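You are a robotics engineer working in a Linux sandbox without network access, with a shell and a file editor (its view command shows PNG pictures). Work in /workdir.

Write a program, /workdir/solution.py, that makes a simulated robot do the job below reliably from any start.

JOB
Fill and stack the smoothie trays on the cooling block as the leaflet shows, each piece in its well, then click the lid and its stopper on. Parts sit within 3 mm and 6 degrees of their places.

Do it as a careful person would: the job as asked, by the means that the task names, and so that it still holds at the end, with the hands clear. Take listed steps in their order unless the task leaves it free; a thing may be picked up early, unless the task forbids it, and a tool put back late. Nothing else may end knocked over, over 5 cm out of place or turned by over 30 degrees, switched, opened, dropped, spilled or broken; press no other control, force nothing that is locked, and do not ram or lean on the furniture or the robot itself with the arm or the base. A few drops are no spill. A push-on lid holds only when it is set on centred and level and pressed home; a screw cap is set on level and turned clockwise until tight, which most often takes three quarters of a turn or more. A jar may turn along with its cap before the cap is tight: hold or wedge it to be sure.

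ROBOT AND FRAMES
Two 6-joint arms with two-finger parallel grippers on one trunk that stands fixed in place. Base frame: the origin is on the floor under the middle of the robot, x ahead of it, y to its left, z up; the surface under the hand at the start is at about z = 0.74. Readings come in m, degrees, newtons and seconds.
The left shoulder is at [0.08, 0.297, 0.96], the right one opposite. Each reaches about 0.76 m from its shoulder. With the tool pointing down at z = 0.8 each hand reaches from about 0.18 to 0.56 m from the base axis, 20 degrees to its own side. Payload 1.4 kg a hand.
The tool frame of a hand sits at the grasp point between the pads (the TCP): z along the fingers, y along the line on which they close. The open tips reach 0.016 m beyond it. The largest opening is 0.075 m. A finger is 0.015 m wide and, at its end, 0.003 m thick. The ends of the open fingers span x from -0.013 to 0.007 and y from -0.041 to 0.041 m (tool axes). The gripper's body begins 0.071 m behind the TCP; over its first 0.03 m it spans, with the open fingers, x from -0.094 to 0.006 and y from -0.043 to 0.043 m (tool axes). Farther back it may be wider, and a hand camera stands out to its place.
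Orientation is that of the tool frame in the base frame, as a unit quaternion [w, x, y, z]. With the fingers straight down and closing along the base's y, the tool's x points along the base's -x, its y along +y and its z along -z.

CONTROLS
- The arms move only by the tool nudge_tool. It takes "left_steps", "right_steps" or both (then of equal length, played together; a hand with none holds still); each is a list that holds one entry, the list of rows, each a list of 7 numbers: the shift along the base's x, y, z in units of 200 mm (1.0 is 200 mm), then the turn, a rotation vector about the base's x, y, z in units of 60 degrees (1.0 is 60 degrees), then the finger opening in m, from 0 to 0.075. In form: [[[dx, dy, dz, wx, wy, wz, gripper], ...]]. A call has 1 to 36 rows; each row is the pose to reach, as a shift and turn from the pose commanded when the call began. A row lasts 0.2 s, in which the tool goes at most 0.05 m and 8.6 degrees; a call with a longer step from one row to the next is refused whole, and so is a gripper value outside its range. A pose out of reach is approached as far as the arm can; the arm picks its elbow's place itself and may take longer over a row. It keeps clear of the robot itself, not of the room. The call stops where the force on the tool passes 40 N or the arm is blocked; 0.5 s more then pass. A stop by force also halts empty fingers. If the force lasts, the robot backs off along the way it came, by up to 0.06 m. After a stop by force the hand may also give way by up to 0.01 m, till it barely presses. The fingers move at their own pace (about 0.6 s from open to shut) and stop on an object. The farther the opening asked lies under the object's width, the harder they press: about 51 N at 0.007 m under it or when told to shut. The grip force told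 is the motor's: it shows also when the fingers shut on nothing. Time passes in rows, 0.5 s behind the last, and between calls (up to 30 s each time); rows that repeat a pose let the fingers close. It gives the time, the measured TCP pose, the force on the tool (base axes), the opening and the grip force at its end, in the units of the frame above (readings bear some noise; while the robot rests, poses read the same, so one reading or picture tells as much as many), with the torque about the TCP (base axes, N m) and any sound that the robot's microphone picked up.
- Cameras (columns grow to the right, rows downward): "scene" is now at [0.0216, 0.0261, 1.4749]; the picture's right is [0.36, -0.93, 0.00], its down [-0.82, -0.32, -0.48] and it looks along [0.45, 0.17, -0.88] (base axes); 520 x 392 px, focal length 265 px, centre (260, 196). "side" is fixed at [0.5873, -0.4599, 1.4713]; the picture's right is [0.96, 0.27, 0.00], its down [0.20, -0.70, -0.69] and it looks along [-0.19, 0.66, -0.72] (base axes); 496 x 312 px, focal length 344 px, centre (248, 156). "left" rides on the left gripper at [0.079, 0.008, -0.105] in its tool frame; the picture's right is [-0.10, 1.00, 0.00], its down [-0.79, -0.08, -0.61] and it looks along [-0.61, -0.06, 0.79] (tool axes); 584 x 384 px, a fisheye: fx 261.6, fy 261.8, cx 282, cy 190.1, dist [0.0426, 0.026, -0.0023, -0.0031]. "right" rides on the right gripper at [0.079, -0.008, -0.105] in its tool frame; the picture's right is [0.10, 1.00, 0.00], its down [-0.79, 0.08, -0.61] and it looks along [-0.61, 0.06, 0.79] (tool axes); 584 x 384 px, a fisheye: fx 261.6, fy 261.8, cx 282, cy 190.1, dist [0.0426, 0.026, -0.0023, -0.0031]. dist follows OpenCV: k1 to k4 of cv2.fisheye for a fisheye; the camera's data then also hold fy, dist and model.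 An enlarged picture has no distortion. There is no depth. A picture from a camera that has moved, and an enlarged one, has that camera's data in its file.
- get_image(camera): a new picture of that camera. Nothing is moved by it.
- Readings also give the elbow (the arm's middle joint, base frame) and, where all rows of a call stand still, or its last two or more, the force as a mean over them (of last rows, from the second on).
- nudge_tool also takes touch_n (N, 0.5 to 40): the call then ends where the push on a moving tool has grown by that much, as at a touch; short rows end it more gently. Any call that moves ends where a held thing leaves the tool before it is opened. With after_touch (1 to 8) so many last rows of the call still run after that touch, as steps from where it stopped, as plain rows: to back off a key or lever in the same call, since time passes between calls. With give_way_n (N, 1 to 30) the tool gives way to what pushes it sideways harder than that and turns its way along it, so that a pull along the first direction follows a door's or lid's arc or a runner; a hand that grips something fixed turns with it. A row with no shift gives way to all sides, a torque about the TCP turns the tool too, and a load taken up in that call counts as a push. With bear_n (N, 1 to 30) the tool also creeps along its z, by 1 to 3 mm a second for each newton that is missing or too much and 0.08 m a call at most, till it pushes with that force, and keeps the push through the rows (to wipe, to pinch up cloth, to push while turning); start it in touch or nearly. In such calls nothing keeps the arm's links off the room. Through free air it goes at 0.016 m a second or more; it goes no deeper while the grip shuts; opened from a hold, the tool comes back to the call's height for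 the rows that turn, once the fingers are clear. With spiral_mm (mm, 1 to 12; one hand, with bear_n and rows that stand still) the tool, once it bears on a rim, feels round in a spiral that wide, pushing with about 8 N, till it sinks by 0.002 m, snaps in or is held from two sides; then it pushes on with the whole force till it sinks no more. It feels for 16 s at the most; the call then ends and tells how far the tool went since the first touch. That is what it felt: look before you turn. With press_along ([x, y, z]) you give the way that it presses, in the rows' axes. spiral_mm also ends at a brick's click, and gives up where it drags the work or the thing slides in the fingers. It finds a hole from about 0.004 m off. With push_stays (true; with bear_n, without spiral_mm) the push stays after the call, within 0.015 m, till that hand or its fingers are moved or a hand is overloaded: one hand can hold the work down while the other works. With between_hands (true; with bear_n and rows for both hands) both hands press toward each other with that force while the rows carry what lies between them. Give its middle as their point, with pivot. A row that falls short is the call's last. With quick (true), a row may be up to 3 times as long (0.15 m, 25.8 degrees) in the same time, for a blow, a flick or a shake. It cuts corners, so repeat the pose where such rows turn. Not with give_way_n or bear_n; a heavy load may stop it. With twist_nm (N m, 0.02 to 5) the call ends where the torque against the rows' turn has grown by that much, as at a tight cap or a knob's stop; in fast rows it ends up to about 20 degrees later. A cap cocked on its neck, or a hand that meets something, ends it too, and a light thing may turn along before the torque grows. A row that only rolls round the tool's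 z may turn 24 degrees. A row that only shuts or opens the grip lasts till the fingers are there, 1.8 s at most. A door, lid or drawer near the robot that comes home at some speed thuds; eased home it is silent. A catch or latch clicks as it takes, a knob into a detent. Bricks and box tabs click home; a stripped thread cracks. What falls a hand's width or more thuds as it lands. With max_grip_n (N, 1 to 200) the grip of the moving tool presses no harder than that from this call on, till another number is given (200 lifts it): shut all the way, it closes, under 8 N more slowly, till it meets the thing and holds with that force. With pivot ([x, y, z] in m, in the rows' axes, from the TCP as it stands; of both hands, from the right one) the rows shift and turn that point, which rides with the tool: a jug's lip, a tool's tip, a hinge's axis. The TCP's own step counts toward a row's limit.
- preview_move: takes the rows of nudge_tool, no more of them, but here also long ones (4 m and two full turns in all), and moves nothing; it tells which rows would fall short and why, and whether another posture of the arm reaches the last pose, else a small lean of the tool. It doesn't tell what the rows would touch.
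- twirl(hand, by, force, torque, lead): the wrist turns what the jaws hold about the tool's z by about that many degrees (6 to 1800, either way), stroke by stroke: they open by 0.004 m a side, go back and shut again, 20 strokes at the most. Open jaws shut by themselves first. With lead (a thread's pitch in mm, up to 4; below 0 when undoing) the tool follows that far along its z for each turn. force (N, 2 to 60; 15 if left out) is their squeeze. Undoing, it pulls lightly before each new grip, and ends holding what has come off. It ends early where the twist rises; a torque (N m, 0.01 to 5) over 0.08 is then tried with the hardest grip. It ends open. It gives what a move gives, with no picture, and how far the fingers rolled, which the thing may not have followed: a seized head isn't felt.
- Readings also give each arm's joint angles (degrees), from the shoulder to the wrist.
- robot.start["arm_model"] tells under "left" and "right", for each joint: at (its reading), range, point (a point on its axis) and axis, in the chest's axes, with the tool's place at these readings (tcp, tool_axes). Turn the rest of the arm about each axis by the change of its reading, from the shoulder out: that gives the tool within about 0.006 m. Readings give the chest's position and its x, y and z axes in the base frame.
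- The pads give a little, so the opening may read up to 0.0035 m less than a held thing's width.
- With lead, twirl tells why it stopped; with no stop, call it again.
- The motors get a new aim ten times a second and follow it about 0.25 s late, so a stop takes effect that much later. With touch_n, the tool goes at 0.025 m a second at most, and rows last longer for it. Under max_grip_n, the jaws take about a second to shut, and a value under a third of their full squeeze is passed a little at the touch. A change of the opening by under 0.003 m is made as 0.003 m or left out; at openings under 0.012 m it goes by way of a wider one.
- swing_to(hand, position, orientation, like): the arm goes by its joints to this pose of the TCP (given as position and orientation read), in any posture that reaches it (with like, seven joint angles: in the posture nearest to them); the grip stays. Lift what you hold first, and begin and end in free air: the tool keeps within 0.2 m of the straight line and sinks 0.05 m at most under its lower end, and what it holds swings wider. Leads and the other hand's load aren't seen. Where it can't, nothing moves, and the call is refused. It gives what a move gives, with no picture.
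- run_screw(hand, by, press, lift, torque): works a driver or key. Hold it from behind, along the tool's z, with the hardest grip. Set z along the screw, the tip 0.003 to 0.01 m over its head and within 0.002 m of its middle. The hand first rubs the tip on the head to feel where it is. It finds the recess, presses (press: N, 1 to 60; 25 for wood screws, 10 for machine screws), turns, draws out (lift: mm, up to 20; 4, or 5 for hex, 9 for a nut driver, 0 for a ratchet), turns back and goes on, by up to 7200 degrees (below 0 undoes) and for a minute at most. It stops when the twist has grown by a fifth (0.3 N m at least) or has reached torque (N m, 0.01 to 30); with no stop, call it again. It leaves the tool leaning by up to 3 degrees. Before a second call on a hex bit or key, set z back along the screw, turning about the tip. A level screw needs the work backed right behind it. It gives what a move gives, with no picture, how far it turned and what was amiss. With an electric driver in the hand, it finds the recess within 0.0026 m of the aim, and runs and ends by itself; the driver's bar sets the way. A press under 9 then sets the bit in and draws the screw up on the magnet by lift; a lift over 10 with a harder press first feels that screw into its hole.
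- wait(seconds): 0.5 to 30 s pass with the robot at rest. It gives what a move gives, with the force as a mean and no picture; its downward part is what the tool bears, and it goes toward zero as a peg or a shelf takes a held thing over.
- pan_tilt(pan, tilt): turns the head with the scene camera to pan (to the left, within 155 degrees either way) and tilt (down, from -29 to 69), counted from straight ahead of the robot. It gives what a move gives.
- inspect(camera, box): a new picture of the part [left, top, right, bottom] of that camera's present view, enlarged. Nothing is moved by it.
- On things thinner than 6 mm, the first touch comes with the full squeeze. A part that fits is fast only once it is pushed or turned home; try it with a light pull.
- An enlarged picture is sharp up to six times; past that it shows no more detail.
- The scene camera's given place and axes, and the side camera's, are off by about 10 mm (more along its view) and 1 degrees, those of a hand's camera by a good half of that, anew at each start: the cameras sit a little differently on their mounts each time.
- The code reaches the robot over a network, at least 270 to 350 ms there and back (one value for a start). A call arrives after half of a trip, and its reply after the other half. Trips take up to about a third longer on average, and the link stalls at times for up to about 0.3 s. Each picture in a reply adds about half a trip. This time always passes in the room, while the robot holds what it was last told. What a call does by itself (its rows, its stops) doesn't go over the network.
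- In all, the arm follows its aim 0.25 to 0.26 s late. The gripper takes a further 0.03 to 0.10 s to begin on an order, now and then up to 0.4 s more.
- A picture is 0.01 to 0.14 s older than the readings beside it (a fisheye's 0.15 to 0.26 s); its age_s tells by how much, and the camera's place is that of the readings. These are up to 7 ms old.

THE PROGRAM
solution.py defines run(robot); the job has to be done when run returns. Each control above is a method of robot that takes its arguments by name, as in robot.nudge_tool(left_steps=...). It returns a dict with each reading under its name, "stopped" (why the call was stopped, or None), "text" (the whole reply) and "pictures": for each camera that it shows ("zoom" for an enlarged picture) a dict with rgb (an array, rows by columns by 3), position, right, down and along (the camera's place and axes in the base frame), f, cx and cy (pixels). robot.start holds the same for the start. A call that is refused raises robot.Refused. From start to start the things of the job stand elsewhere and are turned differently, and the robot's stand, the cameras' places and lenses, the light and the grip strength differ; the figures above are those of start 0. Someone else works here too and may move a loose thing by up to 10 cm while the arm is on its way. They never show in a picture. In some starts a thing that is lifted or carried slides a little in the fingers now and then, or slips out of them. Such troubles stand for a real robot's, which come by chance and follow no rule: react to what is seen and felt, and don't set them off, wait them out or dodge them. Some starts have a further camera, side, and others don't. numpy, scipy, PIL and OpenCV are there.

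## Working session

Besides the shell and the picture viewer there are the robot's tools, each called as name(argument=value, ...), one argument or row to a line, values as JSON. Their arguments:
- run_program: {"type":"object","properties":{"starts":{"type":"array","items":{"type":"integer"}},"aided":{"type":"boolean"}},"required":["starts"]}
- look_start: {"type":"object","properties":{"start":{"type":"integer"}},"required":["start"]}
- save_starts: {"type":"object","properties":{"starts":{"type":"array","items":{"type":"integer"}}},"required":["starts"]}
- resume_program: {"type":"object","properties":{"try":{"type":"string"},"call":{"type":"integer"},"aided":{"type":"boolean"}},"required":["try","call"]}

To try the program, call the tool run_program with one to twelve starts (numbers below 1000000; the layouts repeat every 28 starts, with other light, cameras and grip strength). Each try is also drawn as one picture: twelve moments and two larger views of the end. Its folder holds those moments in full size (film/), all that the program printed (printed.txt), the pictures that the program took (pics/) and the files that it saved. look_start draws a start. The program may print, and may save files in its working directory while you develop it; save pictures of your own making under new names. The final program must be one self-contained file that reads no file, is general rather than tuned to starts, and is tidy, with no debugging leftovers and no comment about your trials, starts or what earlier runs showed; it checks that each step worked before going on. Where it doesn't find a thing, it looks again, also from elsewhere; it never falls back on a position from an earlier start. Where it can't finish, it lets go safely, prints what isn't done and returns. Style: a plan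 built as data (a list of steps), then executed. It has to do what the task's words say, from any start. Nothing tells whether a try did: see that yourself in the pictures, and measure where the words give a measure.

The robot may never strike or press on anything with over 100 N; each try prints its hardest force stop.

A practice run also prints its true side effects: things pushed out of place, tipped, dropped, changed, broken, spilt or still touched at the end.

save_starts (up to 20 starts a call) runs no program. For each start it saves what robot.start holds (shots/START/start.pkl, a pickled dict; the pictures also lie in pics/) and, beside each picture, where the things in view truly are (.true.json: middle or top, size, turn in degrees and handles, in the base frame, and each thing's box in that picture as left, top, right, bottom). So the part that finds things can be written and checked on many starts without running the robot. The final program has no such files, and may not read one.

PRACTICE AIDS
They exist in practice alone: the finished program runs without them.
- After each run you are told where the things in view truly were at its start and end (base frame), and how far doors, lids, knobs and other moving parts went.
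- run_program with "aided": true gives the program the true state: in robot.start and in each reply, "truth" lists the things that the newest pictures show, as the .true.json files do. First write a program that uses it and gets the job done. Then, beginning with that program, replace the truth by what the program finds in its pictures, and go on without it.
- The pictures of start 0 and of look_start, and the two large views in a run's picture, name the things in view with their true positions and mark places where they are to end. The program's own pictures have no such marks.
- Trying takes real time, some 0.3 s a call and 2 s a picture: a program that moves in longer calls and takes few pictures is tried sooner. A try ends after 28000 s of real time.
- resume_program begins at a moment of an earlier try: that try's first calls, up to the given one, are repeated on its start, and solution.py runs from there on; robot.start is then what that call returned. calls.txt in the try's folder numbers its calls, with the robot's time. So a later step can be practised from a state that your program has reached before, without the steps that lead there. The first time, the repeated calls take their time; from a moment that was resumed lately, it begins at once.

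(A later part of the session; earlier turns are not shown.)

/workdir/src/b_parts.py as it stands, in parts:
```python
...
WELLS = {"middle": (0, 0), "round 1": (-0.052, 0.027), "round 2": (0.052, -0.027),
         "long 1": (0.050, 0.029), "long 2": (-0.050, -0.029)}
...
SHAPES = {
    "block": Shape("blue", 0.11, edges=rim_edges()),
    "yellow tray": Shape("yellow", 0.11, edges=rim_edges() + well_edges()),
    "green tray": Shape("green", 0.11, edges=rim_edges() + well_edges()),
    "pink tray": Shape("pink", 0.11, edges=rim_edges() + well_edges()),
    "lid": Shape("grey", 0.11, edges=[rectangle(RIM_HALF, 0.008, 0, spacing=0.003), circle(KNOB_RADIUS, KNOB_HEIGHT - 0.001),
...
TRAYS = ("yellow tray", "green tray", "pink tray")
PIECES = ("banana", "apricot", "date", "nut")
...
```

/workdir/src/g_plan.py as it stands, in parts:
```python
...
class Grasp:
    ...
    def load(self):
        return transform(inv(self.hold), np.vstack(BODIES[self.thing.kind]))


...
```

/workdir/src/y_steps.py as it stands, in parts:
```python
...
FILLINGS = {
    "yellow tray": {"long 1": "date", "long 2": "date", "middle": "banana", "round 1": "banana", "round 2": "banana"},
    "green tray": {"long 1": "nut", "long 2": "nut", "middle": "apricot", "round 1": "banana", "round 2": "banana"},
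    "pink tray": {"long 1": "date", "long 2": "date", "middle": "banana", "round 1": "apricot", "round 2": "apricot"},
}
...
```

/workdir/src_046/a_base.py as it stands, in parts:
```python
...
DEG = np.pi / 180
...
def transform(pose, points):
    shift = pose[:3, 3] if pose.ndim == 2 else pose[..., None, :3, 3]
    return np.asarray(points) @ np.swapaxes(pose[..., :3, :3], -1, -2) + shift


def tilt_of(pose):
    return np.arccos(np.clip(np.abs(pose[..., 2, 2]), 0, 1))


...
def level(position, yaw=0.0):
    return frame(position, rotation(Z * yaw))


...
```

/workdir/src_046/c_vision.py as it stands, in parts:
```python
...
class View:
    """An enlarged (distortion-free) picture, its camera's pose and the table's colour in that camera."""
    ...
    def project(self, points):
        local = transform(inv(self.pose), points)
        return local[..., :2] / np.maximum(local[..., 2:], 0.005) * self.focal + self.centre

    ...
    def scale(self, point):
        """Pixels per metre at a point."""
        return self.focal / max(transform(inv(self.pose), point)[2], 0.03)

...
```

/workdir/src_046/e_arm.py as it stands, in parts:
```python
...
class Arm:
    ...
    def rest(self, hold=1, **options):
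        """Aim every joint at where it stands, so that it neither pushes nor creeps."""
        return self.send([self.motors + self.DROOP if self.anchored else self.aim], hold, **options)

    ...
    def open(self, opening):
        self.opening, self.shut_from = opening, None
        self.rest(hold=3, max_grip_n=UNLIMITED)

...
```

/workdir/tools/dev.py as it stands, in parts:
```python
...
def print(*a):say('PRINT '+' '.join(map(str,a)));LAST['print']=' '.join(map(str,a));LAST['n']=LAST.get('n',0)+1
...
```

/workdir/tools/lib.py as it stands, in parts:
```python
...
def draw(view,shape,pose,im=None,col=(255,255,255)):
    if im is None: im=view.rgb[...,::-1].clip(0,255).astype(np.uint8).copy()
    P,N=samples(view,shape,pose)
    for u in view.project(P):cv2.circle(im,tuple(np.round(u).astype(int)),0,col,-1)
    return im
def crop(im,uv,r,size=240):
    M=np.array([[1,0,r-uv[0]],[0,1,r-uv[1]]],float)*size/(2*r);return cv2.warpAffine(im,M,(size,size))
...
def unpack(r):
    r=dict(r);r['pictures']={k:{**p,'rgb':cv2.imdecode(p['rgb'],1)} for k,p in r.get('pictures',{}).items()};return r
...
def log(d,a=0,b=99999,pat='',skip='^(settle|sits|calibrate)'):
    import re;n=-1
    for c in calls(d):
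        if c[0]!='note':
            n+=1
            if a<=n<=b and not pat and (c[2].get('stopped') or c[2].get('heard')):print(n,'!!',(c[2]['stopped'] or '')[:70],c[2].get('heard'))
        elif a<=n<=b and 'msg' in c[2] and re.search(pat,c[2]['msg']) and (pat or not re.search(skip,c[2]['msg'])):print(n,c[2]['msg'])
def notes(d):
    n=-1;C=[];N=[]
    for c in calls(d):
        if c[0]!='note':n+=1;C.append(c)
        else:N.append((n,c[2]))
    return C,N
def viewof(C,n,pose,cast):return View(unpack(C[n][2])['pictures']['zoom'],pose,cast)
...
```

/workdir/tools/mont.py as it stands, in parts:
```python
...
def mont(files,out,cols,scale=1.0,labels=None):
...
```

```bash
cd /workdir; cat > tools/t32.py <<'E'
from t19 import *
# when do seated pieces shift relative to their tray
def shifts(d,thr=1.6):
    C,N=notes(d);ref={};out={};M=[(n,k['msg']) for n,k in N if k.get('msg','').startswith(('===','PRINT'))]
    for n,c in enumerate(C):
        T=c[2].get('truth') or []
        for tr in TRAYS:
            t=[t for t in T if t['name'].startswith(tr.split()[0])]
            if not t:continue
            P=level(t[0]['centre'],t[0]['yaw']*DEG)
            for wl,kind in FILLINGS[tr].items():
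                for p in T:
                    l=(transform(inv(P),p['centre'])-[*WELLS[wl],-.001 if kind=='banana' else -.003])*1e3
                    if kind in p['name'] and norm(l[:2])<8 and abs(l[2])<1.1:
                        step=[m for k,m in M if k<=n and m[0]=='='][-1]
                        r=ref.setdefault((tr,wl),(l,step,n))
                        if r[1]==step and n-r[2]<30:ref[tr,wl]=(l,step,r[2])
                        elif norm((l-r[0])[:2])>thr:out.setdefault(f'{n} {step[4:22]}',[]).append(f'{tr[0]}-{kind[:3]} {norm(r[0][:2]):.1f}>{norm(l[:2]):.1f}');ref[tr,wl]=(l,'',n)
    print(d[9:],*[f"{k}: {' '.join(v)}" for k,v in out.items()][:6],sep=' | ')
for r in sys.argv[1:]:
    for d in sorted(glob.glob(f'runs/{r}*')):shifts(d[5:])
E
tools/r tools/t32.py 049 046
```

```text
402
403 | 839 banana in the gree: g-ban 3.5>0.7 | 1630 stopper on the lid: p-ban 0.0>2.0
404 | 262 banana in the yell: y-ban 3.0>2.8 | 1012 apricot in the pin: p-apr 3.7>0.4 | 1078 lid on the pink tr: g-ban 0.6>1.4 | 1225 stopper on the lid: y-ban 2.8>2.0 g-nut 0.5>3.0 g-ban 0.4>2.0 g-ban 1.4>2.1 p-ban 0.0>2.2 p-apr 0.4>3.0 | 1276 stopper on the lid: p-apr 1.2>2.6 | 1351 stopper on the lid: y-ban 0.6>2.1
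405 | 621 banana in the gree: g-ban 2.0>0.2 | 937 apricot in the pin: p-apr 2.0>2.4 | 1149 lid on the pink tr: p-apr 0.2>2.4 p-apr 2.4>0.9
406 | 305 green tray on the : y-ban 0.2>1.8 | 963 apricot in the pin: g-nut 0.8>1.2 g-ban 0.2>1.9 | 1142 lid on the pink tr: g-nut 1.2>0.8
407 | 615 banana in the gree: g-ban 3.1>0.9 | 979 lid on the pink tr: p-apr 1.8>2.2
408 | 269 banana in the yell: y-ban 2.2>1.4 | 346 banana in the yell: y-dat 1.5>1.2 | 379 banana in the yell: y-ban 2.9>1.6 | 491 nut in the green t: g-nut 2.8>1.1 | 649 banana in the gree: g-nut 1.1>0.9 | 686 pink tray on the g: g-nut 0.9>1.1
409 | 520 nut in the green t: g-nut 2.9>1.4 | 580 apricot in the gre: g-apr 2.2>1.0
410
411 | 457 nut in the green t: g-nut 2.2>1.2 | 1117 apricot in the pin: p-apr 2.2>1.8 | 1215 lid on the pink tr: g-nut 1.2>1.9 p-apr 1.8>0.5 | 1217 lid on the pink tr: y-ban 0.2>1.9 g-nut 1.9>1.2 | 1223 lid on the pink tr: p-apr 0.5>1.8
412 | 427 nut in the green t: g-nut 0.5>1.7 | 574 nut in the green t: g-nut 7.0>7.0 | 613 nut in the green t: g-nut 7.0>1.1
413 | 230 date in the yellow: y-dat 2.1>1.2 | 662 pink tray on the g: y-dat 1.2>1.1 | 1030 apricot in the pin: p-apr 3.0>2.2 | 1034 apricot in the pin: p-apr 2.2>0.2
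295 | 305 green tray on the : y-ban 3.2>5.0 | 753 apricot in the pin: p-apr 2.6>3.1 | 772 apricot in the pin: p-dat 0.5>1.5 p-apr 3.1>2.6 | 786 apricot in the pin: p-apr 2.6>0.7 | 862 apricot in the pin: p-dat 1.5>1.2 | 877 apricot in the pin: p-apr 4.0>1.4
298 | 395 nut in the green t: g-nut 1.2>0.7 | 428 nut in the green t: g-nut 4.3>0.8 | 806 lid on the pink tr: g-nut 0.7>1.2 p-dat 1.4>0.7 p-apr 0.9>1.7
301 | 303 date in the yellow: y-dat 2.1>1.0 | 997 apricot in the pin: p-apr 2.8>0.9
302 | 295 banana in the yell: y-ban 2.8>1.0 | 817 apricot in the pin: p-dat 1.7>1.9 | 900 lid on the pink tr: g-ban 1.4>2.3
303
305 | 599 date in the pink t: y-dat 1.7>0.3 y-ban 1.5>0.2 | 932 stopper on the lid: p-apr 0.2>2.1 p-apr 1.4>1.2
307 | 593 apricot in the gre: g-apr 2.2>1.4 | 1167 apricot in the pin: p-apr 3.2>1.1
308 | 732 apricot in the pin: p-dat 1.0>1.9 | 762 lid on the pink tr: p-dat 1.9>1.1 p-apr 0.7>2.0 | 763 lid on the pink tr: p-dat 1.1>1.9 | 765 lid on the pink tr: g-ban 0.6>1.1 p-dat 1.9>1.0 p-apr 2.0>0.7
309
310 | 1026 banana in the pink: p-ban 3.6>1.4 | 1161 lid on the pink tr: y-dat 2.4>1.0 | 1166 lid on the pink tr: p-dat 1.0>2.2 | 1224 stopper on the lid: y-dat 1.0>2.4
311
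313 | 788 banana in the pink: p-dat 1.2>1.0 | 834 banana in the pink: g-nut 1.5>3.1 p-dat 1.0>2.9 | 895 date in the pink t: p-dat 2.9>0.5 | 930 banana in the pink: g-ban 1.1>1.5 | 948 banana in the pink: p-dat 1.5>2.2
```

```bash
cd /workdir; cat >> tools/t19.py <<'E'
def stackmoves(d,a,b):
    C,N=notes(d);prev=None
    for n in range(a,b+1):
        T=C[n][2].get('truth') or [];M=[k['msg'][:24] for m,k in N if m==n and 'msg' in k and not k['msg'].startswith('settle')]
        S={t['name'][0]:(*np.round(np.array(t['centre'])*1e3).astype(int).tolist(),int(t['tilt'])) for t in T if t['size'][0]>.15 and t['name'][0] in 'cp'}
        P=np.array([t['centre'] for t in T if t['size'][0]<.05])
        if prev and len(P)==len(prev[1]):
            mv=norm(P-prev[1],axis=1)*1e3;ds={k:tuple(np.subtract(v,prev[0][k]).tolist()) for k,v in S.items() if k in prev[0] and v!=prev[0][k]}
            if mv.max()>1.5 or ds or M:print(n,*M,C[n][2].get('heard') or '',str(ds).replace(' ',''),f'pieces {mv.mean():.1f}/{mv.max():.1f}')
        if T:prev=S,P
E
tools/r <<'E'
from t19 import *
stackmoves('046_start308',756,772);print();stackmoves('049_start411',1212,1226);print();stackmoves('046_start305',926,936)
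E
```

```text
757 check_hold grey sup 0.67  {} pieces 0.0/0.0
758 watch_hold grey sup 0.67  {} pieces 0.0/0.0
761  {'p':(0,-1,0,0)} pieces 0.5/2.2
762 lowered h -1.0 miss 1.9   {'p':(-1,0,0,0)} pieces 0.0/0.0
763 lowered h -1.0 miss 3.1   {'p':(1,0,0,0)} pieces 0.3/1.4
764 push [1.4 1.8 0.0] moved  {'p':(0,1,0,0)} pieces 0.3/1.0
765 push [0.9 1.1 -6.0] move  {} pieces 0.4/1.4
766 push [-0.0 -0.0 -8.0] mo  {} pieces 0.0/0.0
767 push [-0.0 -0.0 -14.0] m  {} pieces 0.0/0.0
768 push [-0.0 -0.0 -20.0] m snap {} pieces 0.4/1.4
769 push [0.0 0.0 0.0] moved press True calls 4  {} pieces 0.3/1.0
770  {'p':(0,-1,0,0)} pieces 0.3/1.4

1214 lowered h -1.0 miss 3.5   {} pieces 0.0/0.0
1215 lowered h -1.0 miss 2.1   {'p':(1,-1,0,0)} pieces 1.0/2.2
1216 push [1.5 -1.7 0.0] move  {'p':(1,0,0,0)} pieces 0.4/1.0
1217 push [0.9 -1.1 -6.0] mov  {'p':(1,-1,0,0)} pieces 1.1/1.4
1218 push [-0.0 -0.0 -8.0] mo  {} pieces 0.2/1.0
1219 push [-0.0 -0.0 -14.0] m  {} pieces 0.0/0.0
1220 push [-0.0 -0.0 -20.0] m  {} pieces 0.1/1.0
1221 push [-0.0 -0.0 -26.0] m snap {} pieces 0.1/1.0
1222 push [0.0 0.0 0.0] moved press True calls 5  {} pieces 0.2/1.0
1223  {'p':(0,-1,0,0)} pieces 0.3/1.0
1224  {'p':(-1,1,0,0)} pieces 0.4/1.4

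928 lowered h 7.3 miss 0.3 o  {} pieces 0.0/0.0
930 check_hold blue sup 0.85 sight_hole grey sup 0.32  {} pieces 0.0/0.0
931 push [-0.0 -0.0 -8.0] mo  {} pieces 0.0/0.0
932 push [-0.0 -0.0 -14.0] m  {'p':(-1,0,0,0)} pieces 0.0/0.0
933 push [-0.0 -0.0 -20.0] m snap {} pieces 0.1/1.0
934 push [0.0 0.0 0.0] moved press True calls 4  {} pieces 0.0/0.0
```

```bash
cd /workdir; cat > tools/t33.py <<'E'
from t19 import *
# resting pose vs truth tilt
A=[]
for r in sys.argv[1:]:
    for d in sorted(glob.glob(f'runs/{r}*')):
        C,N=notes(d[5:])
        for n,k in N:
            if 'state' in k:st=k['state']
            if k.get('who')=='resting' and k['kind'] in PIECES:
                T=[t for t in C[n][2].get('truth') or [] if k['kind'] in t['name'] and norm(t['centre']-k['pose'][:3,3])<.022]
                if T:
                    tt=min(T[0]['tilt'],180-T[0]['tilt']);e=tilt_of(k['pose'])/DEG
                    A.append((d[5:],n,k['kind'],tt,e,k['sup'],len(k['views']),k['pose'][2,3]>.77))
for kind in PIECES:
    a=[x for x in A if x[2]==kind];print(kind,len(a),'true tilted',sum(x[3]>10 for x in a),'wrong',[(x[0][9:],x[1],int(x[3]),int(x[4]),round(x[5],2),x[6],int(x[7])) for x in a if abs(x[3]-x[4])>15][:12])
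pickle.dump(A,open('v/rest.pkl','wb'))
E
tools/r tools/t33.py 049 046 045; tools/r <<'E'
from t19 import *
log('049_start405',684,722,pat='^(choose|resting|PRINT|shut|check|===)')
E
```

```text
banana 204 true tilted 35 wrong []
apricot 68 true tilted 11 wrong [('405', 914, 0, 79, 0.61, 2, 1), ('407', 849, 22, 0, 0.69, 2, 0), ('310', 1038, 27, 57, 0.72, 2, 0)]
date 97 true tilted 31 wrong [('405', 700, 64, 0, 0.52, 2, 1), ('303', 615, 64, 40, 0.82, 2, 0), ('303', 689, 64, 40, 0.82, 2, 0), ('303', 699, 64, 40, 0.83, 2, 0), ('303', 710, 64, 40, 0.82, 2, 0), ('303', 722, 64, 40, 0.83, 2, 0), ('303', 732, 64, 0, 0.81, 2, 0), ('308', 573, 0, 20, 0.75, 2, 0), ('308', 576, 0, 26, 0.76, 2, 0), ('310', 676, 0, 53, 0.77, 2, 0), ('310', 680, 0, 64, 0.74, 2, 0), ('310', 711, 64, 0, 0.75, 2, 0)]
nut 123 true tilted 13 wrong []
684 PRINT DROP date at [491.2 180.7 864.7] yaw 102 tilt 9.4
686 PRINT date in the pink tray (long 1): the left arm did not get there: harness
696 === date in the pink tray (long 1)
696 choose left date at [469.1 182.7 843.8] yaw 91 tilt 0.0 cost 3.3 w 0.04 lean 15 on 2.2
700 resting date sup 0.52 [468.8 184.7 842.9] yaw 91 tilt 0.0 floors [0.835]
709 shut gap 39.0 force 2.6
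711 check_hold date sup 0.88 d [-0.5 0.1 -0.1 -0.7 1.3 -0.3]
715 check_hold date sup 0.86 d [0.0 0.0 -0.0 -0.2 0.2 0.1]
719 check_hold date sup 0.81 d [0.1 -0.1 -0.1 -0.2 -0.7 -0.1]
```

```bash
cd /workdir; tools/r <<'E'
from t19 import *
A=pickle.load(open('v/rest.pkl','rb'));G=[];cache={}
for d in sorted({a[0] for a in A}):
    C,N=notes(d);M=[(n,k) for n,k in N if 'msg' in k]
    for n,k in M:
        m=k['msg']
        if k.get('who')=='resting':r=[a for a in A if a[0]==d and a[1]==n]
        if m.startswith('approach'):ap=m
        if m.startswith('shut') and r and r[0][2] in('date','nut') and r[0][2] in ap:
            G.append((r[0][2],float(ap.split(' w ')[1].split()[0]),int(r[0][3]>30),int(r[0][4]>30),float(m.split()[2])))
D={}
for g in G:D.setdefault(g[:4],[]).append(g[4])
for k in sorted(D):print(k,len(D[k]),np.percentile(D[k],[0,10,50,90,100]))
E
```

```text
Traceback (most recent call last):
  File "<stdin>", line 9, in <module>
NameError: name 'r' is not defined
```

```bash
cd /workdir; tools/r <<'E'
from t19 import *
A=pickle.load(open('v/rest.pkl','rb'));G=[];r=None;S=[]
for d in sorted({a[0] for a in A}):
    C,N=notes(d);M=[(n,k) for n,k in N if 'msg' in k]
    for n,k in M:
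        m=k['msg']
        if k.get('who')=='resting':
            r=[a for a in A if a[0]==d and a[1]==n]
            if r and r[0][2] in('date','nut'):S.append((r[0],k,[C[v[2]][2]['pictures']['zoom'] for v in k['views']]))
        if m.startswith('approach'):ap=m
        if m.startswith('shut') and r and r[0][2] in('date','nut') and r[0][2] in ap and d[:3]=='049':
            G.append((r[0][2],float(ap.split(' w ')[1].split()[0]),int(r[0][3]>30),int(r[0][4]>30),float(m.split()[2])))
D={}
for g in G:D.setdefault(g[:4],[]).append(g[4])
for k in sorted(D):print(k,len(D[k]),np.percentile(D[k],[0,10,50,90,100]))
pickle.dump(S,open('v/oblong.pkl','wb'))
ims=[];lab=[]
for a,k,P in S:
    if (a[0][9:],a[1]) in(('405',700),('303',615),('303',732),('310',676),('310',711),('308',573)):
        for (pose,cast,_),p in zip(k['views'],P):
            v=View({**p,'rgb':cv2.imdecode(p['rgb'],1)},pose,cast);im=(255*(v.rgb[...,::-1]/255)**.55).astype(np.uint8).copy();ims.append(crop(draw(v,SHAPES[k['kind']],k['pose'],im),v.project(k['pose'][:3,3]),.028*v.scale(k['pose'][:3,3]),200));lab.append(f'{a[0][9:]}:{a[1]} {a[3]:.0f}/{a[4]:.0f}')
mont(ims,'v/a.png',6,1,lab)
E
```

```text
('date', 0.0199, 0, 0) 28 [18.9 19.  19.2 19.5 19.6]
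('date', 0.04, 0, 0) 2 [39.1  39.13 39.25 39.37 39.4 ]
('date', 0.04, 1, 0) 1 [39. 39. 39. 39. 39.]
('date', 0.04, 1, 1) 3 [38.7  38.78 39.1  39.34 39.4 ]
('nut', 0.017, 1, 1) 1 [19.4 19.4 19.4 19.4 19.4]
('nut', 0.02, 0, 0) 41 [19.1 19.2 19.4 19.6 19.8]
('nut', 0.02, 1, 1) 1 [19.2 19.2 19.2 19.2 19.2]
('nut', 0.04, 0, 0) 5 [19.1  20.26 39.2  39.76 40.  ]
('nut', 0.04, 1, 1) 4 [39.5  39.53 39.65 39.77 39.8 ]
```

View /workdir/v/a.png

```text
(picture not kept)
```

```bash
cd /workdir
tools/r <<'E'
from t19 import *
ims=[];lab=[]
for s,n in ((403,183),(404,835),(405,799),(407,204),(411,577),(411,593),(412,457),(412,624),(413,398),(403,1333),(403,1479),(404,1332)):
    C,N=notes(f'049_start{s}');ims.append(cv2.resize(unpack(C[n][2])['pictures']['zoom']['rgb'][...,::-1],(200,200),interpolation=cv2.INTER_AREA));lab.append(f'{s}:{n}')
mont(ims,'v/a.png',6,1,lab)
E
```

```text
(no output)
```

View /workdir/v/a.png

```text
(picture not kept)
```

```bash
cd /workdir; tools/r <<'E'
from t19 import *
d='049_start403';log(d,1317,1500,pat='^(choose|resting|PRINT|shut|approach|carried)')
C,N=notes(d);print([(t['centre'],t['yaw'],t['tilt']) for n in (1333,1479) for t in C[n][2]['truth'] if 'stopper' in t['name']])
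ims=[]
for n,k in N:
    if k.get('who')=='resting' and n in(1333,1479):
        for pose,cast,m in k['views']:
            v=viewof(C,m,pose,cast);ims.append(crop(draw(v,SHAPES['stopper'],k['pose']),v.project(k['pose'][:3,3]),.025*v.scale(k['pose'][:3,3]),240))
mont(ims,'v/a.png',4,1)
E
```

```text
1317 PRINT DROP stopper at [429.5 -5.3 769.0] yaw 69 tilt 7.8
1319 PRINT stopper on the lid: the left arm did not get there: harness
1329 choose left stopper at [404.8 6.5 756.3] yaw 177 tilt 0.0 cost 1.5 w 0.014 lean 15 on 1.1
1333 resting stopper sup 0.33 [407.0 7.9 755.4] yaw 178 tilt 0.0 floors [0.750]
1333 PRINT stopper on the lid: the stopper does not look as it did
1339 choose left stopper at [404.8 6.5 756.3] yaw 178 tilt 0.0 cost 3.6 w 0.014 lean 15 on 1.1
1343 resting stopper sup 0.47 [409.5 8.1 761.8] yaw -95 tilt 109.7 floors [0.750]
1343 choose left stopper at [409.5 8.1 761.8] yaw -95 tilt 109.7 cost 20.7 w 0.022 lean 42 on None
1346 resting stopper sup 0.43 [408.2 8.9 756.0] yaw -53 tilt 35.3 floors [0.740 0.750]
1349 resting stopper sup 0.71 [410.9 6.6 762.5] yaw -95 tilt 108.5 floors [0.750]
1349 choose left stopper at [410.9 6.6 762.5] yaw -95 tilt 108.5 cost 20.1 w 0.022 lean 41 on None
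1352 resting stopper sup 0.42 [408.0 8.6 755.8] yaw -51 tilt 35.1 floors [0.740 0.750]
1352 PRINT stopper on the lid: no steady grasp was found for the stopper
1358 choose left stopper at [404.8 6.5 756.3] yaw 178 tilt 0.0 cost 5.8 w 0.014 lean 15 on 1.1
1363 resting stopper sup 0.70 [410.8 8.0 762.4] yaw -94 tilt 108.7 floors [0.750]
1363 choose left stopper at [410.8 8.0 762.4] yaw -94 tilt 108.7 cost 23.6 w 0.022 lean 41 on None
1366 resting stopper sup 0.42 [407.2 8.7 756.5] yaw -55 tilt 35.0 floors [0.740 0.750]
1369 resting stopper sup 0.70 [410.5 6.1 762.3] yaw -95 tilt 108.5 floors [0.750]
1369 choose left stopper at [410.5 6.1 762.3] yaw -95 tilt 108.5 cost 23.6 w 0.022 lean 41 on None
1372 resting stopper sup 0.45 [406.0 8.4 757.6] yaw -62 tilt 37.4 floors [0.740 0.750]
1372 PRINT stopper on the lid: no steady grasp was found for the stopper
1378 choose left stopper at [404.8 6.5 756.3] yaw 177 tilt 0.0 cost 7.9 w 0.014 lean 15 on 1.1
1382 resting stopper sup 0.66 [411.6 8.2 763.1] yaw -95 tilt 108.6 floors [0.750]
1382 choose left stopper at [411.6 8.2 763.1] yaw -95 tilt 108.6 cost 26.9 w 0.022 lean 37 on None
1385 resting stopper sup 0.36 [404.5 7.9 755.2] yaw -95 tilt 0.0 floors [0.740 0.750]
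1388 resting stopper sup 0.33 [405.9 5.9 755.8] yaw -95 tilt 0.0 floors [0.750]
1388 PRINT stopper on the lid: the stopper does not look as it did
1394 choose left stopper at [404.8 6.5 756.3] yaw 178 tilt 0.0 cost 9.8 w 0.014 lean 15 on 1.1
1399 resting stopper sup 0.49 [410.7 8.5 762.4] yaw -95 tilt 108.0 floors [0.750]
1399 choose left stopper at [410.7 8.5 762.4] yaw -95 tilt 108.0 cost 28.8 w 0.022 lean 36 on None
1402 resting stopper sup 0.35 [404.3 8.0 755.4] yaw -95 tilt 0.0 floors [0.740 0.750]
1405 resting stopper sup 0.49 [410.3 7.4 763.1] yaw -95 tilt 107.7 floors [0.740 0.750]
1405 choose left stopper at [410.3 7.4 763.1] yaw -95 tilt 107.7 cost 28.6 w 0.022 lean 43 on None
1408 resting stopper sup 0.39 [406.2 5.1 758.1] yaw -143 tilt 43.8 floors [0.740 0.750]
1408 PRINT stopper on the lid: no steady grasp was found for the stopper
1414 choose left stopper at [404.8 6.6 756.3] yaw 178 tilt 0.0 cost 11.8 w 0.014 lean 15 on 1.1
1419 resting stopper sup 0.70 [411.2 7.7 762.7] yaw -95 tilt 108.6 floors [0.750]
1422 resting stopper sup 0.41 [412.0 7.6 752.4] yaw -120 tilt 39.9 floors [0.740 0.750]
1425 resting stopper sup 0.37 [405.2 9.7 755.8] yaw -130 tilt 0.0 floors [0.750]
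1425 approach left stopper at [405.2 9.7 755.8] yaw -130 tilt 0.0 cost 6.7 w 0.014 lean 15 on 1.1
1433 shut gap 16.7 force 41.6
1436 PRINT DROP stopper at [493.5 187.1 916.2] yaw -96 tilt 0.6
1438 PRINT stopper on the lid: the left arm did not get there: harness
1472 choose left stopper at [516.8 453.9 746.3] yaw -161 tilt 0.0 cost 1.6 w 0.014 lean 15 on 1.1
1476 resting stopper sup 0.36 [514.2 454.5 751.7] yaw 65 tilt 109.0 floors [0.740]
1476 choose left stopper at [514.2 454.5 751.7] yaw 65 tilt 109.0 cost 19.8 w 0.022 lean 15 on None
1479 resting stopper sup 0.34 [509.4 444.4 751.8] yaw 110 tilt 106.6 floors [0.740]
1479 PRINT stopper on the lid: the stopper does not look as it did
[]
```

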